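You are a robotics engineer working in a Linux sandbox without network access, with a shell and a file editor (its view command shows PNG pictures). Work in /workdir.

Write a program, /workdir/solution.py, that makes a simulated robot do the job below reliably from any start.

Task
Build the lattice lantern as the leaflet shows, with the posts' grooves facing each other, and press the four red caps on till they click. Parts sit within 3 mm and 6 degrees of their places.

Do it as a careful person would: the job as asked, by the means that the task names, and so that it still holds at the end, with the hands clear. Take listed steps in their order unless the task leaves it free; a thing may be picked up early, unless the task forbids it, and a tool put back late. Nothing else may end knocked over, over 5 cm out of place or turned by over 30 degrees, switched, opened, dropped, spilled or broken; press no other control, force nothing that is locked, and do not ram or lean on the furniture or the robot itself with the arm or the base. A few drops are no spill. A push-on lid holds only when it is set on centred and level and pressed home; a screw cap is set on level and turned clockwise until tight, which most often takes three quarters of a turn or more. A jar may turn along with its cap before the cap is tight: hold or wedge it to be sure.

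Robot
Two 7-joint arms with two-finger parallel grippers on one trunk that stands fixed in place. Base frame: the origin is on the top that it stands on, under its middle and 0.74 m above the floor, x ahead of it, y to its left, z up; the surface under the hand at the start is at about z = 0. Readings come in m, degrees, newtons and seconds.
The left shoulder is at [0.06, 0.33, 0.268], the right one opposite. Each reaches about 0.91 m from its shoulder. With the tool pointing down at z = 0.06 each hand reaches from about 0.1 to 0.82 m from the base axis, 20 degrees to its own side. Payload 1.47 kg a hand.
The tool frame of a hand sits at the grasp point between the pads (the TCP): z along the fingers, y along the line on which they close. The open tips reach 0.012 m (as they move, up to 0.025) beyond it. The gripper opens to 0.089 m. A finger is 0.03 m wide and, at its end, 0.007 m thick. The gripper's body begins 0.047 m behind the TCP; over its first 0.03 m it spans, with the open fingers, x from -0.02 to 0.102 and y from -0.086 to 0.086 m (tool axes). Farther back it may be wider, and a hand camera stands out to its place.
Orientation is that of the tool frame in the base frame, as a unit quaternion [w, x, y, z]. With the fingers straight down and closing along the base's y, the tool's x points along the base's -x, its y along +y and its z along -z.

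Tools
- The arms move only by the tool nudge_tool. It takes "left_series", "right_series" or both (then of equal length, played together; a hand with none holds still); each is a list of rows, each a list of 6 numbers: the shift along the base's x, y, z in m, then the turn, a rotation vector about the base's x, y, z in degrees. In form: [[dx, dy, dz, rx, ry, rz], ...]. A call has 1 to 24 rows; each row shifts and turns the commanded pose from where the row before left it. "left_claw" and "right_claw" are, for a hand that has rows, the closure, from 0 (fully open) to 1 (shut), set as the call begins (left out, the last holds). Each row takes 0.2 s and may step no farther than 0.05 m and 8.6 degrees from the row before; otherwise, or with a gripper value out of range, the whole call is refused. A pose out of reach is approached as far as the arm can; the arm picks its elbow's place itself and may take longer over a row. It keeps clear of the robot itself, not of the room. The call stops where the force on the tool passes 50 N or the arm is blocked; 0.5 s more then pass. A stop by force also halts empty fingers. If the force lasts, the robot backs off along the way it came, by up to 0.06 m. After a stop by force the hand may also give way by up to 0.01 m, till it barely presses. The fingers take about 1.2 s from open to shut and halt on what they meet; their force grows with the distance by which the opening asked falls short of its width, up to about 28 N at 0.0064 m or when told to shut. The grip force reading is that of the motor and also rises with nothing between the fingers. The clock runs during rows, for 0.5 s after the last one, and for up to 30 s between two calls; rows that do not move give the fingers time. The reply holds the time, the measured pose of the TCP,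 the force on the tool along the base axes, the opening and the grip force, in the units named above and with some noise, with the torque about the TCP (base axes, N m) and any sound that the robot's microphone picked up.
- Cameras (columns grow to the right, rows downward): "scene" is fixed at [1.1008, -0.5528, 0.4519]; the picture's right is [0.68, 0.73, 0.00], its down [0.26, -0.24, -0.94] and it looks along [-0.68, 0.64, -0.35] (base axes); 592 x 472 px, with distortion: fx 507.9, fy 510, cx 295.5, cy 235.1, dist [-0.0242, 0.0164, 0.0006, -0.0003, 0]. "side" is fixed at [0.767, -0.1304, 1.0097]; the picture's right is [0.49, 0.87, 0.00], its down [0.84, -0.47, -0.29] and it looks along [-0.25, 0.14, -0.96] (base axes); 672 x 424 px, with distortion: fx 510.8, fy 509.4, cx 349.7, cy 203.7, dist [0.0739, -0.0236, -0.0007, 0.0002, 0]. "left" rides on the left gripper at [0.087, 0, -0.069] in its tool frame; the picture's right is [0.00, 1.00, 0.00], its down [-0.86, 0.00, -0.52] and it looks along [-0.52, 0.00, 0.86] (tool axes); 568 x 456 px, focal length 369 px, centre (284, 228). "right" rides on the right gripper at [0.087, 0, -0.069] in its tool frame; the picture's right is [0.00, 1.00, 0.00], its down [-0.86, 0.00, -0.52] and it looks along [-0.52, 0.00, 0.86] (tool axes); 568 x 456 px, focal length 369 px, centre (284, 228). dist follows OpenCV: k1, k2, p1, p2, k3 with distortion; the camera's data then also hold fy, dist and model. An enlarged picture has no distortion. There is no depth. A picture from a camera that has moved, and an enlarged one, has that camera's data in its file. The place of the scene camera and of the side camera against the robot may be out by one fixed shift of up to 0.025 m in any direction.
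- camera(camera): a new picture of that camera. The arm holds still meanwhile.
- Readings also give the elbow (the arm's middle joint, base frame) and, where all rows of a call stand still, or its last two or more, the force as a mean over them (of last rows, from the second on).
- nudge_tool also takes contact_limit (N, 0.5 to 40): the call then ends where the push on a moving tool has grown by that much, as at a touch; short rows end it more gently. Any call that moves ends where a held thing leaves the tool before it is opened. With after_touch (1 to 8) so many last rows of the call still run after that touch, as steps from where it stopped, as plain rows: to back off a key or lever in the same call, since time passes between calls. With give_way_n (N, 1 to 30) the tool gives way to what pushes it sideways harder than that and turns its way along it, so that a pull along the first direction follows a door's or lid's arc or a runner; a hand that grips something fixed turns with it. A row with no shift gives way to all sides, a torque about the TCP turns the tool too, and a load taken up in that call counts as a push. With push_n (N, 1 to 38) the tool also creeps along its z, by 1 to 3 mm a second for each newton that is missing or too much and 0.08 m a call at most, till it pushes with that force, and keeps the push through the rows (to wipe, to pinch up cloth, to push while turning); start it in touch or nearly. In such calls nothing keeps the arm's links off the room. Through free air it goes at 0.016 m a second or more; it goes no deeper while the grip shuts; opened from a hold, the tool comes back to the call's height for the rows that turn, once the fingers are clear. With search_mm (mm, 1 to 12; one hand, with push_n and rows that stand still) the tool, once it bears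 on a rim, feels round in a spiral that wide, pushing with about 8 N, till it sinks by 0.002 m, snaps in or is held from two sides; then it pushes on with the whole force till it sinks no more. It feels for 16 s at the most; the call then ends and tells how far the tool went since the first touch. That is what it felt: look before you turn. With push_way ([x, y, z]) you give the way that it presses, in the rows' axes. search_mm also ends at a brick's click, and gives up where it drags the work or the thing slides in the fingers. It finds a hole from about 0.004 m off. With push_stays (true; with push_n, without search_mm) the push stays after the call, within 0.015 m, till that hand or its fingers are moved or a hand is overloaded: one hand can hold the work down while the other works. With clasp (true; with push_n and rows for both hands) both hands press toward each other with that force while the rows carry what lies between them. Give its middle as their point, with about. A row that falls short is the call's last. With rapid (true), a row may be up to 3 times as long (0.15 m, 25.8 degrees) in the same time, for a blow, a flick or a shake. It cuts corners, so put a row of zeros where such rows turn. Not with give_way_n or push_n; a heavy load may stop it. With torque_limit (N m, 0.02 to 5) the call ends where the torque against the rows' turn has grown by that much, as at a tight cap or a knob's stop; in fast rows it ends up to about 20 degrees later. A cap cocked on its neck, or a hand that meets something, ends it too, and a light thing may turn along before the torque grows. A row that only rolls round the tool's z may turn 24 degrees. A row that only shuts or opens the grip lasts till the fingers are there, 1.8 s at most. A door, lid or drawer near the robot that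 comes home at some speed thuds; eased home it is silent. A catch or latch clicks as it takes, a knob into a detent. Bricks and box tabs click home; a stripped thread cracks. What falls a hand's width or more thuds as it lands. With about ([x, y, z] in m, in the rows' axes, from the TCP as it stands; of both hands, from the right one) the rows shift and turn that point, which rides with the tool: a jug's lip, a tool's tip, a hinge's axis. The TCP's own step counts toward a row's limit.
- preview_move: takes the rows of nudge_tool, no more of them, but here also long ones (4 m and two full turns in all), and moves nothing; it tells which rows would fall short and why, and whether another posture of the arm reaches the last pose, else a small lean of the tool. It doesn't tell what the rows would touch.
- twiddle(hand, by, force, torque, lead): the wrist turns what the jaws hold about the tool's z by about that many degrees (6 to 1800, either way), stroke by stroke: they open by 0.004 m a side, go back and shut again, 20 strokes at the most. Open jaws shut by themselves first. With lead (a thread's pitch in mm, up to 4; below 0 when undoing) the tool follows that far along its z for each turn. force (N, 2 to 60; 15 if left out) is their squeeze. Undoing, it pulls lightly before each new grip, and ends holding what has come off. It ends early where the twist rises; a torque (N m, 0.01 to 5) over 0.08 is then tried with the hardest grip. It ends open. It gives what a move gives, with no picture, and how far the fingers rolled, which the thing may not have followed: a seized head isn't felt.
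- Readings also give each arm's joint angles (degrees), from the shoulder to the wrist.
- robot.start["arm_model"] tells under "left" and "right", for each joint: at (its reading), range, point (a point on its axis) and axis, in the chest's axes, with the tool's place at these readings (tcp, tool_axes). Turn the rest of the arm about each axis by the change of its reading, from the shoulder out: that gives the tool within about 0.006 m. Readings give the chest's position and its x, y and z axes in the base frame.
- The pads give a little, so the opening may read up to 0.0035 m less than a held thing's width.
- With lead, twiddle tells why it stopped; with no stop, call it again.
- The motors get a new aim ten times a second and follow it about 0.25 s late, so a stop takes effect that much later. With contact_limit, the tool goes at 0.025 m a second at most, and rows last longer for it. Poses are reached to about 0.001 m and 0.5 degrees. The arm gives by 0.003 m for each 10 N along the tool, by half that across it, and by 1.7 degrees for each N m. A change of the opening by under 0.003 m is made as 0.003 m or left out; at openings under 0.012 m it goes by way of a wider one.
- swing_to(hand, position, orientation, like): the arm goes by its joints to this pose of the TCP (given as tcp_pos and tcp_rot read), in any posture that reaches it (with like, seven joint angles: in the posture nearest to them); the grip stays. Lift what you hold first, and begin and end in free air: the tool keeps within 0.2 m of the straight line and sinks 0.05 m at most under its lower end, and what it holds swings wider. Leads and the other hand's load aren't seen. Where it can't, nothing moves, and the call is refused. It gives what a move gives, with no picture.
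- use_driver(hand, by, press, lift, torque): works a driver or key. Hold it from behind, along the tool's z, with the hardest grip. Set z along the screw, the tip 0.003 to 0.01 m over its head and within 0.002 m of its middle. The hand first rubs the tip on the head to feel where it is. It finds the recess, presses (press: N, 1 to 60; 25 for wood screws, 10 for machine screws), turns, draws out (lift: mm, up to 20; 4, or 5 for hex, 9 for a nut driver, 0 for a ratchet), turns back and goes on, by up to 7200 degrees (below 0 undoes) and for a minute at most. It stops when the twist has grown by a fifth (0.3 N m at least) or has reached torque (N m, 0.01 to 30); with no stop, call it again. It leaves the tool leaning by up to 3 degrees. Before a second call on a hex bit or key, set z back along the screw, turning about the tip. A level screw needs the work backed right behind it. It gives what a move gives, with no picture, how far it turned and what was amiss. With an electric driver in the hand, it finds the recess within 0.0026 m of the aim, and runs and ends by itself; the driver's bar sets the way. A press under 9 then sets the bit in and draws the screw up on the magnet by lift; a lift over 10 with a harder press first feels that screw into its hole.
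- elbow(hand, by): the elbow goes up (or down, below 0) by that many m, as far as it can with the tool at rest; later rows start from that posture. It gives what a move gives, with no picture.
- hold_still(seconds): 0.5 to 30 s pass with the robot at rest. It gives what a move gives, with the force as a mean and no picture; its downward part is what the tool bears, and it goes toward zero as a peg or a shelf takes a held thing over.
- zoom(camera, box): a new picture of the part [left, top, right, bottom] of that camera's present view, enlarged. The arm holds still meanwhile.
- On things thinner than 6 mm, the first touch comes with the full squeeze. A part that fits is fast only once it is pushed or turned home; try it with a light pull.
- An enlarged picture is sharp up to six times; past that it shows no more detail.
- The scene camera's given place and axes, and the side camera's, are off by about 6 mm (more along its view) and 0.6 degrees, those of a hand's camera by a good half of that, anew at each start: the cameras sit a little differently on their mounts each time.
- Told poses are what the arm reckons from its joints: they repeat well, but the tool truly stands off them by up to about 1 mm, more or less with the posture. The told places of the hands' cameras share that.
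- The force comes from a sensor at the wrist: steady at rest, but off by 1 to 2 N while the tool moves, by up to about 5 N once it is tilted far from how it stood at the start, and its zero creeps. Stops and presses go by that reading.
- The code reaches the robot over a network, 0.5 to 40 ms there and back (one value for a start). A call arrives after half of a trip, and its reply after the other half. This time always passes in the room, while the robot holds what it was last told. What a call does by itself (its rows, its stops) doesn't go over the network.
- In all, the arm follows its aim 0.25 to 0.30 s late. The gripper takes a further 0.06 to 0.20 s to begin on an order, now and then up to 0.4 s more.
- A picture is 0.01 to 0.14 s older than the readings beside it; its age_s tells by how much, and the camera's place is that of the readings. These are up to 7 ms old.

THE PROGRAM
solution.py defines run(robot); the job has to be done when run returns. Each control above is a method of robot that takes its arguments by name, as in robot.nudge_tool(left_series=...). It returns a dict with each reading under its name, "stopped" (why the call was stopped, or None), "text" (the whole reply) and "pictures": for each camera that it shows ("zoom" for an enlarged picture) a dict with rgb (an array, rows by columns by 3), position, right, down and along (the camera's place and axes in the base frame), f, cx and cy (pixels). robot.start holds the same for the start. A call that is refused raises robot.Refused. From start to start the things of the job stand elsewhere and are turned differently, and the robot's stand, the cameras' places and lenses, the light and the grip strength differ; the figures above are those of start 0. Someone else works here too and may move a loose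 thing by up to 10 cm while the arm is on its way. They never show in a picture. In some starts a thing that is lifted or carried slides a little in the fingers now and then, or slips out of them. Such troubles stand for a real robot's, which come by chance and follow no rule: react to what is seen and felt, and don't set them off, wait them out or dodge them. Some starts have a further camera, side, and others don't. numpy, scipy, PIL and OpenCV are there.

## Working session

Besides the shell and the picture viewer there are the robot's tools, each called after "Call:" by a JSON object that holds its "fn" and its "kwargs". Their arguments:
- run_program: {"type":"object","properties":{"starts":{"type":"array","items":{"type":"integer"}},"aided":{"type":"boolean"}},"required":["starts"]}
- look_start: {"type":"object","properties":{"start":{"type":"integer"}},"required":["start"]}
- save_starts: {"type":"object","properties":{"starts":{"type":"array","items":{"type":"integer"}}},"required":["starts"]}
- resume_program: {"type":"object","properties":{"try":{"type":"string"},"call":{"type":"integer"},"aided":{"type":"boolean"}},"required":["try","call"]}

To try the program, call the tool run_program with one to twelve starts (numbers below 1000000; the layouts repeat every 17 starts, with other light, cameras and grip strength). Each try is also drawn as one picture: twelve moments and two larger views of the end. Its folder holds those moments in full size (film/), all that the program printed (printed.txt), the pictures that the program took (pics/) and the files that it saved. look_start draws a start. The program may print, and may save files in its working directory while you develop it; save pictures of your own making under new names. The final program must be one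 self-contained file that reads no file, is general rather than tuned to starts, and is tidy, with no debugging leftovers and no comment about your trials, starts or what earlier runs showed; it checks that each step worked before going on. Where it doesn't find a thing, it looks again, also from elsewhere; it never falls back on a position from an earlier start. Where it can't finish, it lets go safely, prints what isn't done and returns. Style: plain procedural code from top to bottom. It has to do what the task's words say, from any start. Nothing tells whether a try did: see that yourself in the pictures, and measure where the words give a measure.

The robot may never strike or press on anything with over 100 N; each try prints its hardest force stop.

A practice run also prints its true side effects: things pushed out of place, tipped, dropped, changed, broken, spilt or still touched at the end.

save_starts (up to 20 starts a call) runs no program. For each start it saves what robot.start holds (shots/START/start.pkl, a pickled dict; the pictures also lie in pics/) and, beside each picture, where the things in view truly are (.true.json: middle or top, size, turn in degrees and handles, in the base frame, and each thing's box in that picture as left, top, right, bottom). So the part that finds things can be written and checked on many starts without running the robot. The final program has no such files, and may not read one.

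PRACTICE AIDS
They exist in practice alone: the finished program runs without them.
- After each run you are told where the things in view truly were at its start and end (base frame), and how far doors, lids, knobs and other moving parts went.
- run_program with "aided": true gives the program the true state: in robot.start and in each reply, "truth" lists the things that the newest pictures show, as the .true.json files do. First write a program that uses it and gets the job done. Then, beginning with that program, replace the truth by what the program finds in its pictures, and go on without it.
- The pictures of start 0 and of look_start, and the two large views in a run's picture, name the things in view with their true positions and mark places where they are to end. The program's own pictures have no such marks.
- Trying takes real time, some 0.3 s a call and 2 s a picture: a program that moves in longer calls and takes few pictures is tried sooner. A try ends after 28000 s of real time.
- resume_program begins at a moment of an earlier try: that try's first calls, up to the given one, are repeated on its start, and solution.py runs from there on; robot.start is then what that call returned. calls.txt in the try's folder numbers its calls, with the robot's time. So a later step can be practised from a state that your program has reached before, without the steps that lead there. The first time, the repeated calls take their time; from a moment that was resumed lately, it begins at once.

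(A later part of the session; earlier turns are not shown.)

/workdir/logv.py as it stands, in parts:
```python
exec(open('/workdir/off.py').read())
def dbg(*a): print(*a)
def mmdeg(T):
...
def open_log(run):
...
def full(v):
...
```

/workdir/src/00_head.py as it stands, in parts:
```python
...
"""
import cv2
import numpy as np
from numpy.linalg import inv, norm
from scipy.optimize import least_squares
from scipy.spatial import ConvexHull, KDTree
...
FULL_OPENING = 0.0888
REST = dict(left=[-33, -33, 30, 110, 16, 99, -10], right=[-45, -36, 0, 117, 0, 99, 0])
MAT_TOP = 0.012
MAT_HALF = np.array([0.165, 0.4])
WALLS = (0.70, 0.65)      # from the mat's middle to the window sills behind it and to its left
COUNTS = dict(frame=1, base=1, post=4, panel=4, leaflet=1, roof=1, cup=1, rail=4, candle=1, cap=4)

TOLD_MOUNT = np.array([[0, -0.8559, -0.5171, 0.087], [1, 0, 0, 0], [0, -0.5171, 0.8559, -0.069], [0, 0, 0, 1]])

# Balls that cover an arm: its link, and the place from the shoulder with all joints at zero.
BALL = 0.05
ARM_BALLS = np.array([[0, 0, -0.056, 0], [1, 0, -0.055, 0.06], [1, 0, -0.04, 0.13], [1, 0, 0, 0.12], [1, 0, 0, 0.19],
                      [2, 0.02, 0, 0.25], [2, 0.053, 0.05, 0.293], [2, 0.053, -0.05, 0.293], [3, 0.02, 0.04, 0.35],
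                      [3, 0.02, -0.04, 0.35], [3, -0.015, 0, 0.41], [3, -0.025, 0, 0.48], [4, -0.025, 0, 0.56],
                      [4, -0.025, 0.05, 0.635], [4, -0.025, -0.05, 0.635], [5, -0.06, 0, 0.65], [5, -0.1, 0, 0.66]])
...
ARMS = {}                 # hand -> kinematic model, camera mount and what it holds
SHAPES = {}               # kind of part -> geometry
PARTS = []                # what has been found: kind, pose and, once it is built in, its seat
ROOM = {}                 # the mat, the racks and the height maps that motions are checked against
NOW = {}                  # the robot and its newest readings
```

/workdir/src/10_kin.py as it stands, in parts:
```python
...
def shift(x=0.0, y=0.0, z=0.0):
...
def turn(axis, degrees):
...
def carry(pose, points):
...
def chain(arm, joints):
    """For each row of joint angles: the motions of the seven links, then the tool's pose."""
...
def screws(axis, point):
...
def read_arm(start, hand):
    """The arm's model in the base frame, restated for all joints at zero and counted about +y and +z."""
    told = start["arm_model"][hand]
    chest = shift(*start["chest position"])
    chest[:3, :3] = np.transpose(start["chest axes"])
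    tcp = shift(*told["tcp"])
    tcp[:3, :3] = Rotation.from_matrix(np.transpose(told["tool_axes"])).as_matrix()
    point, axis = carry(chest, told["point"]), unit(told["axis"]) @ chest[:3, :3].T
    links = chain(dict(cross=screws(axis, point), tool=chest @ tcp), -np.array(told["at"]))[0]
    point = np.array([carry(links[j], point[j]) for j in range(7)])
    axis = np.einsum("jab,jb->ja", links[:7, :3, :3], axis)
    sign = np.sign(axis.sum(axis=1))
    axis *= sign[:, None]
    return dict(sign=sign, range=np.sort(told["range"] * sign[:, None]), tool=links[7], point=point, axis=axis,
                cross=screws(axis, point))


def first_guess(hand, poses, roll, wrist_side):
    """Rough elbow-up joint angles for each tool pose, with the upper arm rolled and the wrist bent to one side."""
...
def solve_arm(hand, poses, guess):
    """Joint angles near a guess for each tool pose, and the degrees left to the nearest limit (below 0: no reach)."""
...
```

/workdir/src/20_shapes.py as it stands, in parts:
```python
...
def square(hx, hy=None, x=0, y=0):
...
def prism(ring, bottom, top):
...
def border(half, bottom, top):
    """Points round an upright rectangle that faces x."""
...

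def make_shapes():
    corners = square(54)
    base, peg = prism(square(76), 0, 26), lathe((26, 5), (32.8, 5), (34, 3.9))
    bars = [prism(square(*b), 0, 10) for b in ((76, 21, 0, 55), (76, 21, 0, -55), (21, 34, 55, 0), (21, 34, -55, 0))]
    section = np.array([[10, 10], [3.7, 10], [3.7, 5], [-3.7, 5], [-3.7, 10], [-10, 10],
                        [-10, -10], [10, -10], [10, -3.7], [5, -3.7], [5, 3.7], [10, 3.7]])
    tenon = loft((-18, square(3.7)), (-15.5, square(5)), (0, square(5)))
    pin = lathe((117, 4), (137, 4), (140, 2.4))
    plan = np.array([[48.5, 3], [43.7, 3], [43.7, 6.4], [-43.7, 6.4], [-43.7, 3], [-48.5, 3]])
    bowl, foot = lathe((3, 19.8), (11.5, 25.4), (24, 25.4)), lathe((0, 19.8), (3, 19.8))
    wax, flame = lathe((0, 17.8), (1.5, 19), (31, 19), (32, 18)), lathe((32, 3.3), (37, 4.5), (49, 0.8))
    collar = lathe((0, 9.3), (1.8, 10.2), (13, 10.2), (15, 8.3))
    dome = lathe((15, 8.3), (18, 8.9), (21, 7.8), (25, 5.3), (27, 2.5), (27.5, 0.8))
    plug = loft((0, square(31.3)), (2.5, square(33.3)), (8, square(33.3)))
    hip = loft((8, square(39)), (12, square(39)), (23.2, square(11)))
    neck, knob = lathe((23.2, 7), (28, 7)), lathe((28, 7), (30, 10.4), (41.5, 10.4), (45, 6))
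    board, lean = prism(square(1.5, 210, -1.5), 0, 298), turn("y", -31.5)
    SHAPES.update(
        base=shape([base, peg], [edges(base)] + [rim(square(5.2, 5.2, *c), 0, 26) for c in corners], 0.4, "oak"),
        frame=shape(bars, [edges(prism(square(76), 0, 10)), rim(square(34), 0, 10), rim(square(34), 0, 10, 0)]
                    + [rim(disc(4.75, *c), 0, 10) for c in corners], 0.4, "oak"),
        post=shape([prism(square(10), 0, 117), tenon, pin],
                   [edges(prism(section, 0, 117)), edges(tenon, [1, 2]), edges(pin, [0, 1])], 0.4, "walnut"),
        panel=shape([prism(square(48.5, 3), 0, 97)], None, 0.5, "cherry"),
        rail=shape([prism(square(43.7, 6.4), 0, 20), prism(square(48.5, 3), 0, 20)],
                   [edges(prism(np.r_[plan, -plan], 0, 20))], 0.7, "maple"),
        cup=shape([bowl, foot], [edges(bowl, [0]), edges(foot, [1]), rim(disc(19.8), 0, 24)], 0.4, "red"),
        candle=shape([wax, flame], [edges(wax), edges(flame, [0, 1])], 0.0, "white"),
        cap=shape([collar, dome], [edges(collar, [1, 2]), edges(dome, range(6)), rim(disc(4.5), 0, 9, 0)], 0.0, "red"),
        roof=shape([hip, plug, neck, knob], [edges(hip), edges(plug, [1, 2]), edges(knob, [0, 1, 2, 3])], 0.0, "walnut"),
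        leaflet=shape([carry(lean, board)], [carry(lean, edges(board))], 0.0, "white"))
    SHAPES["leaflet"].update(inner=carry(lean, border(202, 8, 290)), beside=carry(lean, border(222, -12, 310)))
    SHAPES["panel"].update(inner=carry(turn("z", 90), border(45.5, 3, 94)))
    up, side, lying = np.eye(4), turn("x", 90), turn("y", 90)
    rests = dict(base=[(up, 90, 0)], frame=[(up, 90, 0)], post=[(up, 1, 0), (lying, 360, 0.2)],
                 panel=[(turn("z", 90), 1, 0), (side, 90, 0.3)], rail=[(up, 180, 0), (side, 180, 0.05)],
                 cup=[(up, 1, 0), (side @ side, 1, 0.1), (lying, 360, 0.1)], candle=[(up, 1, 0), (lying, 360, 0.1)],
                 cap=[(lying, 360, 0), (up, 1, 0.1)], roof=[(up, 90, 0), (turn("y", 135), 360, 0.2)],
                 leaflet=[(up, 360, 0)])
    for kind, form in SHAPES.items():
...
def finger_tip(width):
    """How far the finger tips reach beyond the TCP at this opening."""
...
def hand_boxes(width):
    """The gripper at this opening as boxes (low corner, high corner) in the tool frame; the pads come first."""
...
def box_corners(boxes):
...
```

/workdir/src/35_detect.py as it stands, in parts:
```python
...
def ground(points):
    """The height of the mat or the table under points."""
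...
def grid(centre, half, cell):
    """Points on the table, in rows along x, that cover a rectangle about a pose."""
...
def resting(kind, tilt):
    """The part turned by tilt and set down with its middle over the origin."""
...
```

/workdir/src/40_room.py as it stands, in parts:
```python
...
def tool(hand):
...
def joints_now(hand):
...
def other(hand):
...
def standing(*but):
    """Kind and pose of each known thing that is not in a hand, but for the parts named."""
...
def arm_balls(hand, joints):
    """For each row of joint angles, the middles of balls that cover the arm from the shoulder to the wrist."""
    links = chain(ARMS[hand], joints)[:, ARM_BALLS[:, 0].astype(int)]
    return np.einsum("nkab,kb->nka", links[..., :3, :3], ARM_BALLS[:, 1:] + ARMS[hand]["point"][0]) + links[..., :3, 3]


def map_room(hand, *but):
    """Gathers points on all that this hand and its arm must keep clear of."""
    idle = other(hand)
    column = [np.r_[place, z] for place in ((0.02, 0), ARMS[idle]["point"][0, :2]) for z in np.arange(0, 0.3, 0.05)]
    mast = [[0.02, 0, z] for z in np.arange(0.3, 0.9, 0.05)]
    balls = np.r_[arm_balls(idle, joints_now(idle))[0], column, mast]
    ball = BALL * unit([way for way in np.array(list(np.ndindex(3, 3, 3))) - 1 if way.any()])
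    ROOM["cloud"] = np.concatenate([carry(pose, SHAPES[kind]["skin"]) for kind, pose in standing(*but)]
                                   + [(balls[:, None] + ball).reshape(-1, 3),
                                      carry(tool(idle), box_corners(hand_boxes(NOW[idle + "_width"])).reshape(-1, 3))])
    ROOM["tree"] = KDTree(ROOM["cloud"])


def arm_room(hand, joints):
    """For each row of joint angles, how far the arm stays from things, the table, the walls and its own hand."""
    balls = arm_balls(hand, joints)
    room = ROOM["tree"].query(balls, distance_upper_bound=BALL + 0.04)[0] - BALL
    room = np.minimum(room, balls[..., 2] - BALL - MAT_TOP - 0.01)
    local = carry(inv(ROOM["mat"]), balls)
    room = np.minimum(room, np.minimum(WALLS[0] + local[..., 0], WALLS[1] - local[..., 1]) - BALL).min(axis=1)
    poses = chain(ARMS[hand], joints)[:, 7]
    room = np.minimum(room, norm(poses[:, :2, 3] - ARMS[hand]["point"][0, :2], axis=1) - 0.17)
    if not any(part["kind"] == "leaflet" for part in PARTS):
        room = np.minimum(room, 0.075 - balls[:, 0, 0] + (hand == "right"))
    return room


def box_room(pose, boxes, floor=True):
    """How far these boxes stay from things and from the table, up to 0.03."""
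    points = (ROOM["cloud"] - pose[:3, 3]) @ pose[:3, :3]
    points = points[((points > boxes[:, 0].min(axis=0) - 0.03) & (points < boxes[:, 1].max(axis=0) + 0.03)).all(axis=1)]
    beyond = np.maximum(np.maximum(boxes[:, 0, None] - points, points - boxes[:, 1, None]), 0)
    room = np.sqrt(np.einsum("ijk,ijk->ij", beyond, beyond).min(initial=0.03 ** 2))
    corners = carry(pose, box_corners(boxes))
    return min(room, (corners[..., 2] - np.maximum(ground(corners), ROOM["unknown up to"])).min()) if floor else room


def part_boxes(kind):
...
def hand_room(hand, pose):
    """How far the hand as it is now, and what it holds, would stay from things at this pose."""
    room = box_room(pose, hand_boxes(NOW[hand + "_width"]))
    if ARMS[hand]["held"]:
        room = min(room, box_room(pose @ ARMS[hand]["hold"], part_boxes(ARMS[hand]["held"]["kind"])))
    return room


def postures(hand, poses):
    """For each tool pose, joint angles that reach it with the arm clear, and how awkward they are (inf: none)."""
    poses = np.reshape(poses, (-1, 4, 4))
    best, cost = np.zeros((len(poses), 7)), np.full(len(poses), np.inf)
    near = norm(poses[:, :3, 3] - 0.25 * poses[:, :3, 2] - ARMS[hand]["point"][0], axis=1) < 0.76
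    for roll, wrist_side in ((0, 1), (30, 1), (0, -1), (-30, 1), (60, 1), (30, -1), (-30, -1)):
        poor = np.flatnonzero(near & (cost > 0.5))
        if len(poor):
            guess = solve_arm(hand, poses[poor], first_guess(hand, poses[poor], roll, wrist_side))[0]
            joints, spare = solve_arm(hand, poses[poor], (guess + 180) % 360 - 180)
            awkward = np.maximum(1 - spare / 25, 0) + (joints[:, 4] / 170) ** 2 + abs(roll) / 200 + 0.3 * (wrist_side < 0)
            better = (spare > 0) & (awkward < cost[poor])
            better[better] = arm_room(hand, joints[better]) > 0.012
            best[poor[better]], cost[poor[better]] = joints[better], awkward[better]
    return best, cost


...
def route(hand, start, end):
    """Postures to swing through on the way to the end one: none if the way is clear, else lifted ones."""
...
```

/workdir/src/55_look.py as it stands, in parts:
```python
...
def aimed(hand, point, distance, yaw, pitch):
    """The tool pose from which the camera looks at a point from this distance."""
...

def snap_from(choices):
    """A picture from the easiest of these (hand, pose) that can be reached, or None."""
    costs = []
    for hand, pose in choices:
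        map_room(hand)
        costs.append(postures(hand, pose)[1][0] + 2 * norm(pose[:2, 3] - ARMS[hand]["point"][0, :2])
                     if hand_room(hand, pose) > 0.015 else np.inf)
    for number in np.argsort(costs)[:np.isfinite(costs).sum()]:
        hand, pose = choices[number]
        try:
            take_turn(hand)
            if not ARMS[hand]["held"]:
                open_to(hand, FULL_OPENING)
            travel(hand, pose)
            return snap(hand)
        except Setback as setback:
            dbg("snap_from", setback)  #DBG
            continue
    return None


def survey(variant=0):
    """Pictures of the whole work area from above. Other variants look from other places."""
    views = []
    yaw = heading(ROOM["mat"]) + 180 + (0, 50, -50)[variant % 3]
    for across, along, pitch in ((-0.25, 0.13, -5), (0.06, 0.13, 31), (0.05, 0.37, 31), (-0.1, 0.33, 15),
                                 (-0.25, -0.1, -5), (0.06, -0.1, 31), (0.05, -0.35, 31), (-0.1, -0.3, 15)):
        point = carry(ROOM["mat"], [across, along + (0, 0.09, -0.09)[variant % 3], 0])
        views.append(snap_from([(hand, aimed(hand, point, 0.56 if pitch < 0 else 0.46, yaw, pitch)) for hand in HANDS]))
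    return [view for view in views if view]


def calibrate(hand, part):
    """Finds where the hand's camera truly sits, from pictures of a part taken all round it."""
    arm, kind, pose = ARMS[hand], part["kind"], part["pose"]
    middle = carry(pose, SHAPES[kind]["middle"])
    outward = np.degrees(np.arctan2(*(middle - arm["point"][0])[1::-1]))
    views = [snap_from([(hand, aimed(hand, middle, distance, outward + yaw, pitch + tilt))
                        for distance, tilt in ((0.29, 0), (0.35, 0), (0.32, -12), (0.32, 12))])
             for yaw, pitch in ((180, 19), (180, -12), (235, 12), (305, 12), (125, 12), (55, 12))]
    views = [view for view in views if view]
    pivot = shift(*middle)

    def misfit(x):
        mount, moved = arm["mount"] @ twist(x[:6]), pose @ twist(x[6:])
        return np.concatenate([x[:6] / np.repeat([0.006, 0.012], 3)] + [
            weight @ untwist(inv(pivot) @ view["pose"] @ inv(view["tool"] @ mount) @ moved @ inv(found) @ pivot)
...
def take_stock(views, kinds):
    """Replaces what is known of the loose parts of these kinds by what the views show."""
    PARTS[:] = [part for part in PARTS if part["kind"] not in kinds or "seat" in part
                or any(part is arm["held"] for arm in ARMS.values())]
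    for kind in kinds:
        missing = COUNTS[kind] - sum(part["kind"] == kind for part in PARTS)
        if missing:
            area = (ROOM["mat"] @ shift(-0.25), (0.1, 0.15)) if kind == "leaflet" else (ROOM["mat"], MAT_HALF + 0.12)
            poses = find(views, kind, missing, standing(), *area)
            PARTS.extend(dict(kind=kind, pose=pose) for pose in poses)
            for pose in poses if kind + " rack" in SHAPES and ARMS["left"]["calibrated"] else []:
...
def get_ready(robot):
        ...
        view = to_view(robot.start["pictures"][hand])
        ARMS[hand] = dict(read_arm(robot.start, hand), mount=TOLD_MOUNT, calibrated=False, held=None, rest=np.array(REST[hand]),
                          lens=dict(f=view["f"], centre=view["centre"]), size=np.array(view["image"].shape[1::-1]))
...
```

```bash
cd /workdir && python - <<'E'
def sub(f,a,b):
    s=open(f).read(); assert a in s,(f,a); open(f,'w').write(s.replace(a,b,1))
sub('src/20_shapes.py','prism(square(1.5, 210, -1.5), 0, 298), turn("y", -31.5)','prism(square(1.5, 210, -1.5), 2, 315), turn("y", -28.7)')
sub('src/20_shapes.py','border(202, 8, 290)), beside=carry(lean, border(222, -12, 310))','border(202, 10, 307)), beside=carry(lean, border(222, -12, 327))')
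sub('src/00_head.py','''REST = dict(left=[-33, -33, 30, 110, 16, 99, -10], right=[-45, -36, 0, 117, 0, 99, 0])
''','''REST = np.array([-33, -33, 30, 110, 16, 99, -10])      # of the left arm; the right one is its mirror image
''')
sub('src/00_head.py','# Balls that cover an arm:','# Balls that cover the left arm:')
sub('src/10_kin.py','''    return dict(sign=sign, range=np.sort(told["range"] * sign[:, None]), tool=links[7], point=point, axis=axis,
                cross=screws(axis, point))''','''    side = 1 if hand == "left" else -1
    return dict(sign=sign, range=np.sort(told["range"] * sign[:, None]), tool=links[7], point=point, axis=axis,
                cross=screws(axis, point), side=side, rest=REST * side ** np.arange(1, 8),
                balls=ARM_BALLS[:, 1:] * [1, side, 1] + point[0])''')
sub('src/40_room.py','ARM_BALLS[:, 1:] + ARMS[hand]["point"][0])','ARMS[hand]["balls"])')
sub('src/40_room.py','0.075 - balls[:, 0, 0] + (hand == "right"))','0.075 - balls[:, 0, 0])')
sub('src/40_room.py','first_guess(hand, poses[poor], roll, wrist_side)','first_guess(hand, poses[poor], roll * ARMS[hand]["side"], wrist_side)')
sub('src/55_look.py',', held=None, rest=np.array(REST[hand]),',', held=None,')
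sub('src/40_room.py','''def box_room(pose, boxes, floor=True):
    """How far these boxes stay from things and from the table, up to 0.03."""''','''def box_room(pose, boxes):
    """How far these boxes stay from things, up to 0.03."""''')
sub('src/40_room.py','''    room = np.sqrt(np.einsum("ijk,ijk->ij", beyond, beyond).min(initial=0.03 ** 2))
    corners = carry(pose, box_corners(boxes))
    return min(room, (corners[..., 2] - np.maximum(ground(corners), ROOM["unknown up to"])).min()) if floor else room
''','''    return np.sqrt(np.einsum("ijk,ijk->ij", beyond, beyond).min(initial=0.03 ** 2))


def floor_room(pose, boxes):
    """How far these boxes stay above the table, the mat and whatever may lie on them unseen."""
    corners = carry(pose, box_corners(boxes))
    return (corners[..., 2] - np.maximum(ground(corners), ROOM["unknown up to"])).min()
''')
sub('src/40_room.py','''    room = box_room(pose, hand_boxes(NOW[hand + "_width"]))
    if ARMS[hand]["held"]:
        room = min(room, box_room(pose @ ARMS[hand]["hold"], part_boxes(ARMS[hand]["held"]["kind"])))
    return room
''','''    things = [(pose, hand_boxes(NOW[hand + "_width"]))]
    if ARMS[hand]["held"]:
        things.append((pose @ ARMS[hand]["hold"], part_boxes(ARMS[hand]["held"]["kind"])))
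    return min(min(box_room(*thing), floor_room(*thing)) for thing in things)
''')
sub('src/55_look.py','''(0.05, 0.37, 31), (-0.1, 0.33, 15),''','''(0.05, 0.37, 31), (-0.07, 0.3, 25),''')
sub('src/55_look.py','''(0.05, -0.35, 31), (-0.1, -0.3, 15)):''','''(0.05, -0.35, 31), (-0.07, -0.28, 25)):''')
sub('src/55_look.py','''snap_from([(hand, aimed(hand, point, 0.56 if pitch < 0 else 0.46, yaw, pitch)) for hand in HANDS]))''',
'''snap_from([(hand, aimed(hand, point, 0.56 if pitch < 0 else 0.46, yaw, pitch - less))
                                for hand in HANDS for less in (0, 12)], [0, 1, 0, 1]))''')
sub('src/55_look.py','''def snap_from(choices):
    """A picture from the easiest of these (hand, pose) that can be reached, or None."""
    costs = []
    for hand, pose in choices:
        map_room(hand)
        costs.append(postures(hand, pose)[1][0] + 2 * norm(pose[:2, 3] - ARMS[hand]["point"][0, :2])
                     if hand_room(hand, pose) > 0.015 else np.inf)
''','''def snap_from(choices, drawbacks):
    """A picture from the best of these (hand, pose) that can be reached, or None."""
    costs = np.array(drawbacks, float)
    for number, (hand, pose) in enumerate(choices):
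        map_room(hand)
        costs[number] += (postures(hand, pose)[1][0] + 2 * norm(pose[:2, 3] - ARMS[hand]["point"][0, :2])
                          if hand_room(hand, pose) > 0.015 else np.inf)
''')
sub('src/55_look.py','''(0.32, -12), (0.32, 12))])''','''(0.32, -12), (0.32, 12))], [0, 0.3, 0.6, 0.6])''')
sub('src/00_head.py','''TOLD_MOUNT =''','''# The leaflet's steps. For each: the first seat in the base's frame (the others are quarter turns of it), how deep the
# seat is, how far the part may drop into it, the turn that leaves the part as it was, and what it is fitted to.
STEPS = dict(cup=dict(at=(0, 0, 0.026), depth=0.008, drop=0.004, same=30, host="base"),
             candle=dict(at=(0, 0, 0.038), depth=0.012, drop=0.008, same=30, host="cup"),
             post=dict(at=(-0.054, -0.054, 0.026), depth=0.018, drop=0, same=360, host="base"),
             panel=dict(at=(0, -0.054, 0.026), depth=0.117, drop=0.02, same=180, host="post"),
             rail=dict(at=(0, -0.054, 0.123), depth=0.02, drop=0.012, same=180, host="post"),
             frame=dict(at=(0, 0, 0.143), depth=0.023, drop=0, same=90, host="post"),
             cap=dict(at=(-0.054, -0.054, 0.153), depth=0.013, drop=0.006, same=15, host="post"),
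             roof=dict(at=(0, 0, 0.145), depth=0.008, drop=0, same=90, host="frame"))

# Where parts are gripped, in mm: the axis that the fingers close along (r: any radius), the width there, the point
# between the pads, how far the tips reach past that point, and how far to a side the pads may sit. Best first.
GRIPS = dict(cup=[("r", 50.8, (0, 0, 18), (12, 7), (0,))],
             candle=[("r", 38, (0, 0, 25), (10, 6), (0,))],
             post=[(axis, 20, (0, 0, 100), (14, 8), (0,)) for axis in "xy"],
             panel=[("y", 6, (0, 0, 86), (11,), (0,))],
             rail=[("y", 12.8, (x, 0, 12), (9, 6), (0,)) for x in (0, 24, -24)]
             + [("z", 20, (x, 0, 10), (4.6, 2.5), (0,)) for x in (0, 24, -24)],
             frame=[("y", 42, (0, 55, 5), (3.3,), (0,))],
             cap=[("r", 20.4, (0, 0, 8), (8, 5), (0, 10, -10))],
             roof=[("r", 20.8, (0, 0, 36), (9,), (0,))])

TOLD_MOUNT =''')
E
cat > src/60_plan.py <<'E'
# ---------------------------------------------------------------- planning how a part gets to its seat

def built():
    """The base and the parts that are built onto it."""
    return [part for part in PARTS if part["kind"] == "base" or "seat" in part]


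def loose(kind):
    return [part for part in PARTS if part["kind"] == kind and "seat" not in part]


def free_seats(kind):
    """For each empty seat of this kind, by its number, the poses in which a part fills it."""
    base, step = loose("base")[0]["pose"], STEPS[kind]
    taken = [part["seat"] for part in PARTS if part["kind"] == kind and "seat" in part]
    return {seat: np.array([base @ turn("z", 90 * seat) @ shift(*step["at"]) @ turn("z", yaw)
                            for yaw in range(0, 360, step["same"])])
            for seat in range(COUNTS[kind]) if seat not in taken}


def squared(kind, pose):
    """The pose of a round part, rolled about its axis to a set turn; that of any other part as it is."""
    if kind not in ("cup", "candle", "cap"):
        return pose
    x = carry(inv(pose), pose[:3, 3] + (ROOM["mat"][:3, 0] if abs(pose[2, 2]) > 0.98 else [0, 0, 1]))
    return pose @ turn("z", np.degrees(np.arctan2(x[1], x[0])))


def make_grips():
    """Lists each part's grips: its pose in the hand, the tool's pose as it closes on it, the width and a cost."""
    facings = dict(r=[turn("z", yaw) for yaw in range(0, 360, 30)], x=[turn("z", 90), turn("z", -90)],
                   y=[np.eye(4), turn("z", 180)], z=[turn("x", 90), turn("x", -90)])
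    for kind, table in GRIPS.items():
        grips = SHAPES[kind]["grips"] = []
        for (axis, width, centre, depths, asides), quarter in product(table, range(4 if kind == "frame" else 1)):
            middle = turn("z", 90 * quarter) @ shift(*np.divide(centre, 1000))
            for facing, pitch, depth, aside in product(facings[axis], range(0, 360, 15), depths, asides):
                at, back = middle @ facing @ turn("y", pitch), shift(aside / 1000, 0, depth / 1000 - finger_tip(width / 1000))
                hold = inv(at @ back)
                cost = 0.6 * (depth != depths[0]) + abs(centre[0]) / 40
                grips += [dict(hold=hold, grab=at @ turn("x", lean) @ back, width=width / 1000, cost=cost + abs(lean) / 15)
                          for lean in ((0,) if axis == "r" or kind != "rail" else (0, 15, -15))]


def swept_hand(width, back=BACK):
    """The boxes that the hand sweeps as it draws back along the fingers."""
    return hand_boxes(width) - [[0, 0, back], [0, 0, 0]]


def access(hand, poses, height):
    """The cost of working at each tool pose, and the joint angles there, drawn back from it and lifted from it."""
    joints, cost = postures(hand, poses)
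    found = [joints]
    for beyond in (poses @ shift(z=-BACK), shift(z=height) @ poses):
        reached, moved = np.flatnonzero(np.isfinite(cost)), joints.copy()
        if len(reached):
            moved[reached], spare = solve_arm(hand, beyond[reached], joints[reached])
            smooth = np.abs(moved - joints)[reached].max(axis=1) < 55
            cost[reached] += np.where(smooth & (spare > 0) & (arm_room(hand, moved[reached]) > 0.01),
                                      np.maximum(1 - spare / 15, 0), np.inf)
        found.append(moved)
    for shunned in ARMS[hand]["shunned"]:
        cost += 1.5 * (np.abs(poses - shunned).max(axis=(1, 2)) < 0.1)
    return cost + 2.5 * (1 + poses[:, 2, 2]), found


def in_sight(hand, pose, point):
    """Whether nothing stands between the camera, at this tool pose, and a point."""
    line = np.linspace(point, (pose @ ARMS[hand]["mount"])[:3, 3], 24)[3:]
    return ROOM["tree"].query(line)[0].min() > 0.008


def pickings(hand, kind, pose):
    """The ways in which this hand can take a part that lies at this pose."""
    ways = []
    for grip in SHAPES[kind]["grips"]:
        if pose[2, :3] @ grip["grab"][:3, 2] > -0.65:
            continue
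        grab = pose @ grip["grab"]
        if floor_room(grab, hand_boxes(grip["width"])) < 0.001:
            continue
        for play in (0.024, 0.014, 0.007):
            opening = grip["width"] + play
            room = box_room(grab, swept_hand(opening)) if floor_room(grab, hand_boxes(opening)) > 0.001 else 0
            if room > play / 5:
                cost = grip["cost"] + max(1 - room / 0.008, 0) + 0.004 / play + 3 * abs(grab[2, 1])
                cost += 2 * (not in_sight(hand, grab @ shift(z=-BACK), carry(grab, [0, 0, 0.01])))
                ways.append(dict(grip, hand=hand, opening=opening, cost=cost))
                break
    if not ways:
        return []
    costs, (_, back, _) = access(hand, np.array([pose @ way["grab"] for way in ways]), 0.06)
    return [dict(way, cost=way["cost"] + cost, joints=joints) for way, cost, joints in zip(ways, costs, back) if cost < np.inf]


def placing(hand, hold, width, goals, depth, drop):
    """The best way to set a held part into one of these poses, or None: the goal, and how far above it to let go."""
    goals = goals[(goals @ inv(hold))[:, 2, 2] < 0.1]
    if not len(goals):
        return None
    poses = goals @ inv(hold)
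    costs, (_, _, above) = access(hand, poses, depth + HOVER)
    best, hand_out = dict(cost=np.inf), swept_hand(width + RELEASE)
    for number in np.argsort(costs):
        for rise in np.arange(0, drop + 0.001, 0.002):
            cost, pose = costs[number] + rise * 100, shift(z=rise) @ poses[number]
            if cost >= best["cost"]:
                break
            room = box_room(pose, hand_out) if floor_room(pose, hand_out) > 0.0005 else 0
            if room > 0.001 and all(box_room(shift(z=z) @ pose, hand_boxes(width)) > 0.001 for z in (0.015, 0.03, 0.05)):
                cost += max(1 - room / 0.006, 0) + 1.5 * (pose[2, 0] < -0.8)
                best = min(best, dict(cost=cost, goal=goals[number], rise=rise, joints=above[number]), key=cost_of)
    return best if best["cost"] < np.inf else None


def cost_of(way):
    return way["cost"]


def seating(hand, kind, hold, width):
    """For each free seat that this hand can fill with a part so held, the best way."""
    ways = {seat: placing(hand, hold, width, goals, STEPS[kind]["depth"], STEPS[kind]["drop"])
            for seat, goals in free_seats(kind).items()}
    return {seat: way for seat, way in ways.items() if way}


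def transfers(kind, part, pose, known):
    """The ways to take the part from this pose, each with the seats that it can then be put into, and their costs."""
    ways = []
    for hand in HANDS:
        map_room(hand, part, parked=True)
        for way in sorted(pickings(hand, kind, pose), key=cost_of)[:24]:
            key = (hand, way["hold"].tobytes())
            if key not in known:
                known[key] = seating(hand, kind, way["hold"], way["width"])
            ways += [dict(way, part=part, seat=seat, cost=way["cost"] + then["cost"]) for seat, then in known[key].items()]
            ways.append(dict(way, part=part, seat=None, cost=way["cost"] + DETOUR))
    return ways


def choose(kind):
    """The next transfer of a part of this kind, chosen so that the others can follow; None if none can be taken."""
    parts, seats, known = loose(kind), list(free_seats(kind)), {}
    table = []
    for part in parts:
        ways = transfers(kind, part, part["pose"], known)
        table.append([min((way for way in ways if way["seat"] in (seat, None)), key=cost_of, default=dict(cost=100 * DETOUR))
                      for seat in seats])
    rows, columns = linear_sum_assignment([[way["cost"] for way in row] for row in table])
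    way = min((table[row][column] for row, column in zip(rows, columns)), key=cost_of)
    return way if "part" in way else None


def stopover(hand):
    """A way to lay the held part down on a free spot from which it can be taken to a seat, or None."""
    arm, known = ARMS[hand], {}
    part, kind = arm["held"], arm["held"]["kind"]
    map_room(hand, parked=True)
    spots = grid(ROOM["mat"], MAT_HALF - SHAPES[kind]["radius"] - 0.02, 0.02).reshape(-1, 3) + [0, 0, MAT_TOP]
    room = KDTree(ROOM["cloud"][ROOM["cloud"][:, 2] < 0.1, :2]).query(spots[:, :2])[0] - SHAPES[kind]["radius"]
    reach = np.max([norm(spots - ARMS[side]["point"][0], axis=1) for side in HANDS], axis=0)
    merit = np.where(room > 0.02, 3 * np.minimum(room, 0.06) - reach, -np.inf)
    rests = [resting(kind, tilt) for tilt, _, _ in SHAPES[kind]["rests"][kind in ("post", "panel"):]]
    rests += [resting(kind, turn("x", -90))] * (kind == "rail")
    for _ in range(4):
        if merit.max() == -np.inf:
            break
        spot = spots[merit.argmax()]
        merit[norm(spots - spot, axis=1) < 0.06] = -np.inf
        ways = []
        for rest, yaw in product(rests, range(0, 360, 45)):
            rolls = range(0, 360, 30 if kind in ("cup", "candle", "cap") else 360)
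            goals = np.array([shift(*spot) @ turn("z", yaw) @ rest @ turn("z", roll) for roll in rolls])
            map_room(hand, parked=True)
            way = placing(hand, arm["hold"], arm["width"], goals, 0.02, 0.004)
            if way:
                onward = min(map(cost_of, transfers(kind, part, squared(kind, way["goal"]), known)), default=np.inf)
                ways += [dict(way, cost=way["cost"] + onward)] * int(onward < DETOUR)
        if ways:
            return min(ways, key=cost_of)
    return None


E
python - <<'E'
def sub(f,a,b):
    s=open(f).read(); assert a in s,(f,a); open(f,'w').write(s.replace(a,b,1))
import os; os.chdir('/workdir')
sub('src/00_head.py','import cv2\n','from itertools import product\n\nimport cv2\n')
sub('src/00_head.py','import least_squares','import least_squares, linear_sum_assignment')
sub('src/00_head.py','''MAT_TOP = 0.012
''','''BACK = 0.09               # the hand looks at a part from this far behind its grip
HOVER = 0.04              # a held part waits this far above its seat's mouth
RELEASE = 0.006           # the fingers open by at least this much to let go
DETOUR = 20               # what laying a part down on the way costs in a plan
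MAT_TOP = 0.012
''')
sub('src/40_room.py','''def map_room(hand, *but):
    """Gathers points on all that this hand and its arm must keep clear of."""
    idle = other(hand)
''','''def map_room(hand, *but, parked=False):
    """Gathers points on all that this hand and its arm must keep clear of, with the other arm as it is or parked."""
    idle = other(hand)
    joints = ARMS[idle]["rest"] if parked else joints_now(idle)
''')
sub('src/40_room.py','arm_balls(idle, joints_now(idle))[0]','arm_balls(idle, joints)[0]')
sub('src/40_room.py','''    ROOM["cloud"] = np.concatenate([carry(pose, SHAPES[kind]["skin"]) for kind, pose in standing(*but)]
                                   + [(balls[:, None] + ball).reshape(-1, 3),
                                      carry(tool(idle), box_corners(hand_boxes(NOW[idle + "_width"])).reshape(-1, 3))])''',
'''    gripper = carry(chain(ARMS[idle], joints)[0, 7], box_corners(hand_boxes(FULL_OPENING)))
    ROOM["cloud"] = np.concatenate([carry(pose, SHAPES[kind]["skin"]) for kind, pose in standing(*but)]
                                   + [(balls[:, None] + ball).reshape(-1, 3), gripper.reshape(-1, 3)])''')
sub('src/55_look.py','''        map_room(hand)
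        costs[number]''','''        map_room(hand, parked=True)
        costs[number]''')
sub('src/55_look.py',', held=None,',', held=None, shunned=[],')
sub('src/55_look.py','    make_shapes()\n','    make_shapes()\n    make_grips()\n')
sub('src/55_look.py','PARTS.extend(dict(kind=kind, pose=pose) for pose in poses)','PARTS.extend(dict(kind=kind, pose=squared(kind, pose)) for pose in poses)')
E
cat > simplan.py <<'E'
# offline: plan the whole build on a logged survey
exec(open('/workdir/logv.py').read())
def dbg(*a): pass
make_grips()
def load(run):
    open_log(run); V=[full(v) for v in LOG['survey']]
    st=pickle.load(open('/workdir/shots/1/start.pkl','rb'))
    for h in HANDS:
        ARMS[h].update(read_arm(st,h),shunned=[],held=None,calibrated=True)
        NOW[h+'_joint angles']=ARMS[h]['rest']*ARMS[h]['sign']; NOW[h+'_width']=FULL_OPENING
    PARTS[:]=[]; ROOM['unknown up to']=0; take_stock(V,tuple(COUNTS)); return V
def pitch(T): return round(np.degrees(np.arccos(-T[2,2])))
def simulate():
  for kind in STEPS:
    while free_seats(kind):
        t=time.time()
        if not loose(kind): print(kind,'missing'); break
        w=choose(kind); t=time.time()-t
        if w is None:
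            print(kind,'NO PICK',[mmdeg(p['pose']) for p in loose(kind)]); p=loose(kind)[0]; s,g=next(iter(free_seats(kind).items())); p.update(seat=s,pose=g[0]); continue
        h,p=w['hand'],w['part']; g=p['pose']@w['grab']; A=ARMS[h]
        map_room(h,parked=True); NOW[h+'_width']=FULL_OPENING; r0=route(h,A['rest'],w['joints'])
        A.update(held=p,hold=w['hold'],width=w['width']); map_room(h,parked=True); NOW[h+'_width']=w['width']
        t2=time.time(); pl=seating(h,kind,w['hold'],w['width']).get(w['seat']) if w['seat'] is not None else stopover(h); t2=time.time()-t2
        if pl is None: print(kind,'NO PLACE'); s,gg=next(iter(free_seats(kind).items())); p.update(seat=s,pose=gg[0]); A['held']=None; continue
        for up in (0.15,0.12,0.09,0.06):
            j,sp=solve_arm(h,shift(z=up)@g,w['joints'])
            if sp[0]>0: break
        r1=route(h,j[0],pl['joints'])
        print('%s %s seat %s cost %.1f pitch %d>%d open %.0f rise %.0f routes %s %s q%s>%s %.1fs %.1fs'%(kind,h[0],w['seat'],w['cost'],pitch(g),pitch(pl['goal']@inv(w['hold'])),(w['opening']-w['width'])*1e3,pl['rise']*1e3,r0 and len(r0),r1 and len(r1),w['joints'].round().astype(int).tolist(),pl['joints'].round().astype(int).tolist(),t,t2))
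        A['held']=None; p['pose']=squared(kind,pl['goal'])
        if w['seat'] is not None: p['seat']=w['seat']
if __name__=='__main__':
  for r in sys.argv[1:]:
    print('==',r); load(r); simulate()
E
python simplan.py 011_start0
```

```text
== 011_start0
cup r seat 0 cost 0.2 pitch 1>0 open 24 rise 0 routes 1 1 q[16, 24, 0, 101, -1, 55, 106]>[44, 15, 0, 118, 0, 47, -16] 3.7s 0.0s
candle l seat 0 cost 0.4 pitch 1>0 open 24 rise 2 routes 1 1 q[-13, 25, 0, 99, 0, 55, -14]>[-40, 8, 0, 123, 0, 50, -70] 5.9s 0.1s
post r seat 0 cost 0.2 pitch 0>0 open 24 rise 0 routes 1 1 q[3, 3, 0, 112, 0, 65, 3]>[44, -6, 0, 127, 0, 59, 44] 3.3s 0.0s
post r seat 3 cost 0.2 pitch 0>0 open 24 rise 0 routes 1 2 q[3, -8, 0, 124, 0, 63, 4]>[52, 9, 0, 110, 0, 62, 143] 2.3s 0.0s
post r seat 1 cost 0.3 pitch 15>15 open 24 rise 0 routes 1 1 q[3, -1, 0, 115, 1, 81, 3]>[41, 17, 0, 97, -12, 76, -45] 1.4s 0.0s
post l seat 2 cost 0.4 pitch 15>15 open 24 rise 0 routes 1 None q[-60, 35, 0, 72, -8, 61, 35]>[-37, 12, 0, 105, 12, 73, -132] 0.6s 0.0s
panel l seat 3 cost 0.2 pitch 1>0 open 24 rise 0 routes 1 1 q[-1, -5, 0, 127, 1, 59, -91]>[-45, -8, 0, 114, 0, 73, -135] 2.5s 0.0s
panel r seat 2 cost 0.3 pitch 15>15 open 24 rise 0 routes 1 None q[64, 35, 0, 76, 8, 55, -30]>[43, 24, 0, 73, 10, 94, -137] 2.0s 0.0s
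panel r seat 0 cost 0.4 pitch 16>15 open 24 rise 0 routes 1 2 q[56, 48, 0, 55, 11, 64, 142]>[34, 9, 0, 93, 8, 90, 34] 1.3s 0.0s
panel r seat 1 cost 0.5 pitch 16>15 open 24 rise 0 routes 1 None q[59, 42, 0, 65, 11, 61, -35]>[45, 24, 0, 73, -11, 94, 135] 0.6s 0.0s
rail l seat 1 cost 0.2 pitch 0>0 open 24 rise 0 routes 1 1 q[-41, 43, 0, 72, 0, 65, -39]>[-36, 10, 0, 106, 0, 65, -126] 6.8s 0.0s
rail r seat 2 cost 0.2 pitch 1>0 open 24 rise 0 routes 1 1 q[55, 36, 0, 82, 1, 62, -26]>[48, 15, 0, 99, 0, 66, 48] 5.6s 0.0s
rail l seat 0 cost 0.6 pitch 3>0 open 24 rise 0 routes 1 2 q[-17, 9, 0, 123, 2, 44, -111]>[-45, 9, 0, 107, 0, 64, -45] 3.6s 0.0s
rail r seat 3 cost 1.6 pitch 9>0 open 24 rise 0 routes 1 1 q[55, 46, 30, 72, -33, 66, -125]>[50, 4, 0, 113, 0, 63, 140] 1.3s 0.0s
frame l seat 0 cost 0.2 pitch 0>0 open 24 rise 0 routes 1 2 q[-51, 38, 0, 79, 0, 63, 39]>[-45, 8, 0, 104, 0, 67, 135] 0.2s 0.0s
cap l seat 2 cost 3.2 pitch 3>90 open 24 rise 4 routes 1 2 q[5, 14, 0, 116, 2, 52, -142]>[-3, 46, 0, 81, -62, 122, 135] 19.1s 0.5s
cap l seat 3 cost 3.7 pitch 1>90 open 24 rise 4 routes 1 2 q[6, 24, 0, 101, -2, 54, 97]>[27, 21, -30, 126, -61, 99, 144] 14.3s 0.4s
cap r seat 1 cost 4.7 pitch 3>90 open 24 rise 4 routes 1 2 q[40, 46, 0, 67, 0, 64, -4]>[5, 35, 0, 100, 72, 108, 43] 8.5s 0.4s
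cap NO PLACE
roof l seat 0 cost 0.2 pitch 0>0 open 24 rise 0 routes 1 2 q[-32, 41, 0, 71, 0, 69, 0]>[-40, 1, 0, 111, 0, 68, -40] 1.8s 0.0s
```

```bash
cd /workdir && cat > /tmp/t25.py <<'E'
__name__='x'; exec(open('/workdir/simplan.py').read())
for r in ('0','7','12','13','15'):
    load('runs/011_start'+r)
    for kind in list(STEPS)[:6]:
        for p,(s,g) in zip(loose(kind),free_seats(kind).items()): p.update(seat=s,pose=g[0])
    p=loose('cap')[0]
    for h in HANDS:
        map_room(h,p,parked=True)
        W=pickings(h,'cap',squared('cap',shift(.45,.2*ARMS[h]['side'],.012)@resting('cap',turn('y',90))))
        best={}
        for w in W:
            for s,x in seating(h,'cap',w['hold'],w['width']).items():
                T=x['goal']@inv(w['hold']); best.setdefault(s,[]).append((round(x['cost'],1),pitch(T),round(np.degrees(np.arctan2(T[1,2],T[0,2]))),round(T[2,0]),round(x['rise']*1e3),x['joints'].round().astype(int).tolist()))
        for s in sorted(best): print(r,h,s,(free_seats('cap')[s][0][:2,3]*1e3).round(),len(best[s]),min(best[s]))
E
python /tmp/t25.py
```

```text
0 left 2 [479.  75.] 4 (np.float64(3.0), 90, -135, 1, 4, [-3, 46, 0, 81, -62, 122, 135])
0 left 3 [371.  75.] 4 (np.float64(3.4), 90, -120, 1, 4, [27, 21, -30, 126, -61, 99, 144])
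0 right 0 [371. -33.] 4 (np.float64(3.4), 90, 120, 1, 4, [-22, 21, 30, 125, 65, 96, -143])
0 right 1 [479. -33.] 4 (np.float64(3.1), 90, 120, 1, 4, [4, 35, 0, 100, 71, 108, -137])
7 left 2 [479. -26.] 4 (np.float64(3.1), 90, -135, 1, 4, [-13, 49, 0, 76, -70, 116, 130])
7 left 3 [371. -26.] 4 (np.float64(3.4), 90, -120, 1, 4, [13, 23, -30, 123, -71, 91, 142])
13 right 0 [380.  68.] 1 (np.float64(5.1), 90, 75, 1, 4, [-1, 34, 30, 149, -50, -77, -9])
13 right 1 [456.  -9.] 4 (np.float64(3.0), 90, 135, 1, 4, [10, 43, 0, 86, 66, 116, -135])
13 right 2 [533.  68.] 4 (np.float64(3.1), 90, 120, 1, 4, [14, 47, 0, 80, 80, 102, -128])
```

```bash
cd /workdir && cat > /tmp/t25.py <<'E'
__name__='x'; exec(open('/workdir/simplan.py').read())
for r in ('0','7','12','13'):
    load('runs/011_start'+r)
    for kind in list(STEPS)[:6]:
        for p,(s,g) in zip(loose(kind),free_seats(kind).items()): p.update(seat=s,pose=g[0])
    PARTS[:]=[p for p in PARTS if p['kind'] not in('cap',)]
    G=[g for g in SHAPES['cap']['grips'] if inv(g['hold'])[2,0]>.99 and inv(g['hold'])[2,3]>.017 and g['cost']==0][0]
    for h in HANDS:
        map_room(h,parked=True)
        for s,goals in free_seats('cap').items():
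            T=shift(z=.004)@goals@inv(G['hold']); az=np.round(np.degrees(np.arctan2(T[:,1,2],T[:,0,2]))/15).astype(int)%24; o=np.argsort(az); T=T[o]
            c0=postures(h,T)[1]; c1=access(h,T,.053)[0]; rm=[box_room(t,swept_hand(.0264)) for t in T]
            print(r,h[0],s,(goals[0][:2,3]*1e3).round(),''.join('.' if a==np.inf else 'p' if b==np.inf else 'a' if c<=.001 else '#' for a,b,c in zip(c0,c1,rm)),''.join('r' if c>.001 else '.' for c in rm))
E
python /tmp/t25.py
```

```text
0 l 0 [371. -33.] .............pa.aaap.... .....rrrr...............
0 l 1 [479. -33.] ....p.........paaaaap... ....rrrrrrrrrrr.........
0 l 2 [479.  75.] ....pp........p######... ..........rrrrrrrrrrr...
0 l 3 [371.  75.] .....pp....ppaaa####.... ................rrrrr...
0 r 0 [371. -33.] ......###aap.......p.... .....rrrr...............
0 r 1 [479. -33.] ....p####p..........p... ....rrrrrrrrrrr.........
0 r 2 [479.  75.] ..p.paaaap.............. ..........rrrrrrrrrrr...
0 r 3 [371.  75.] .....paaa.a............. ................rrrrr...
7 l 0 [ 371. -134.] .............pa.aaap.... ....rrrrr...............
7 l 1 [ 479. -134.] ...............aaaaap.pp ....rrrrrrrrrrr.........
7 l 2 [479. -26.] p...p.........p######..p ..........rrrrrrrrrrr...
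7 l 3 [371. -26.] ............ppaa####.... ................rrrrr...
7 r 0 [ 371. -134.] ......p##pp......pap.... ....rrrrr...............
7 r 1 [ 479. -134.] ....p##pp.........paa... ....rrrrrrrrrrr.........
7 r 2 [479. -26.] pp..paaapp..........ppp. ..........rrrrrrrrrrr...
7 r 3 [371. -26.] ......aap.p............. ................rrrrr...
12 l 0 [422. 116.] .....#p.......p.aaaa.... ....rrrrr...............
12 l 1 [530. 116.] pppp#p..........ppaaa... ....rrrrrrrrrrr.........
12 l 2 [531. 224.] .pp.aap..........pp##p.. ..........rrrrrrrrrrr...
12 l 3 [423. 224.] .....papp......ppp##.... ................rrrrrr..
12 r 0 [422. 116.] .....####ap............. ....rrrrr...............
12 r 1 [530. 116.] ppppp####p.............. ....rrrrrrrrrrr.........
12 r 2 [531. 224.] ppp.paaaa............... ..........rrrrrrrrrrr...
12 r 3 [423. 224.] .....paaa............... ................rrrrrr..
13 l 0 [380.  68.] .p.p#pp......paaaa...... ..rrrr..................
13 l 1 [456.  -9.] ppppp.........paaa.p.... .rrrrrrrrrrr............
13 l 2 [533.  68.] ..aaap.........p##appp.. .......rrrrrrrrrrr......
13 l 3 [456. 144.] ...aaa.p......p####..... .............rrrrrrr....
13 r 0 [380.  68.] ..p..#aaaaap............ ..rrrr..................
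13 r 1 [456.  -9.] pp..######p............. .rrrrrrrrrrr............
13 r 2 [533.  68.] .appaaa##p.............. .......rrrrrrrrrrr......
13 r 3 [456. 144.] ...paa.aaa.............. .............rrrrrrr....
```

```bash
cd /workdir && cat > /tmp/t26.py <<'E'
__name__='x'; exec(open('/workdir/simplan.py').read())
load('runs/011_start0')
for kind in list(STEPS)[:6]:
    for p,(s,g) in zip(loose(kind),free_seats(kind).items()): p.update(seat=s,pose=g[0])
for p,(s,g) in list(zip(loose('cap'),free_seats('cap').items()))[1:]: p.update(seat=s,pose=g[0])
w=choose('cap'); print(w['hand'],w['seat'],w['cost'],mmdeg(w['hold']))
h=w['hand']; ARMS[h].update(held=w['part'],hold=w['hold'],width=w['width'])
_p=placing; _t=transfers
def placing(*a):
    r=_p(*a)
    if a[4]==.02: print('pl',(a[3][0][:3,3]*1e3).round(),r and round(r['cost'],1),end=' ')
    return r
def transfers(*a):
    r=_t(*a); print(len(r),min(map(cost_of,r),default=None)); return r
t=time.time(); print(stopover(h),time.time()-t)
E
python /tmp/t26.py 2>&1 | cut -c1-250 | tail -30
```

```text
left None 20.461248636185623 (-2.3 0.0 14.9|109.58 -0.00 -142.80)
pl [ 363. -144.   22.] None pl [ 367. -153.   22.] None pl [ 377. -157.   22.] None pl [ 387. -153.   22.] None pl [ 391. -144.   22.] None pl [ 387. -134.   22.] None pl [ 377. -130.   22.] None pl [ 367. -134.   22.] None pl [ 377. -144.   12.] Non
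```

```bash
cd /workdir && python /tmp/t26.py 2>&1 | tail -5 | sed 's/pl /\n/g' | awk 'NR%5==0' | tr '\n' ' ' | cut -c1-1500; cat >> /tmp/t26.py <<'E'
print()
goals=np.array([shift(.377,-.144,.012)@resting('cap',turn('y',90))@turn('z',r) for r in range(0,360,30)])
T=goals@inv(w['hold']); print(T[:,2,2], postures(h,T)[1], access(h,T,.06)[0],[round(floor_room(t,swept_hand(.0264)),4) for t in T],[round(box_room(t,swept_hand(.0264)),4) for t in T])
E
python /tmp/t26.py 2>&1 | tail -2
```

```text
[ 377. -157.   22.] None  [ 367. -134.   22.] None  [ 377. -144.   12.] None  [346. 167.  22.] None  [356. 190.  22.] None  [356. 176.  12.] None  [ 443. -143.   22.] None  [ 467. -134.   22.] None  [ 457. -143.   12.] None  [ 457. -143.   12.] None  [449. 177.  22.] None  [436. 177.  12.] None  [436. 177.  12.] None  

[ 0.97  0.84  0.48  0.   -0.48 -0.84 -0.97 -0.84 -0.48 -0.    0.48  0.84] [ inf  inf  inf  inf  inf  inf 0.22 0.02  inf  inf  inf  inf] [inf inf inf inf inf inf 0.3 inf inf inf inf inf] [np.float64(-0.2842), np.float64(-0.2707), np.float64(-0.182), np.float64(-0.0536), np.float64(-0.0222), np.float64(-0.0123), np.float64(-0.0042), np.float64(-0.0123), np.float64(-0.0222), np.float64(-0.0536), np.float64(-0.182), np.float64(-0.2707)] [np.float64(0.03), np.float64(0.0082), np.float64(0.0), np.float64(0.0), np.float64(0.0), np.float64(0.0), np.float64(0.0), np.float64(0.0), np.float64(0.0), np.float64(0.0), np.float64(0.0), np.float64(0.0249)]
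```

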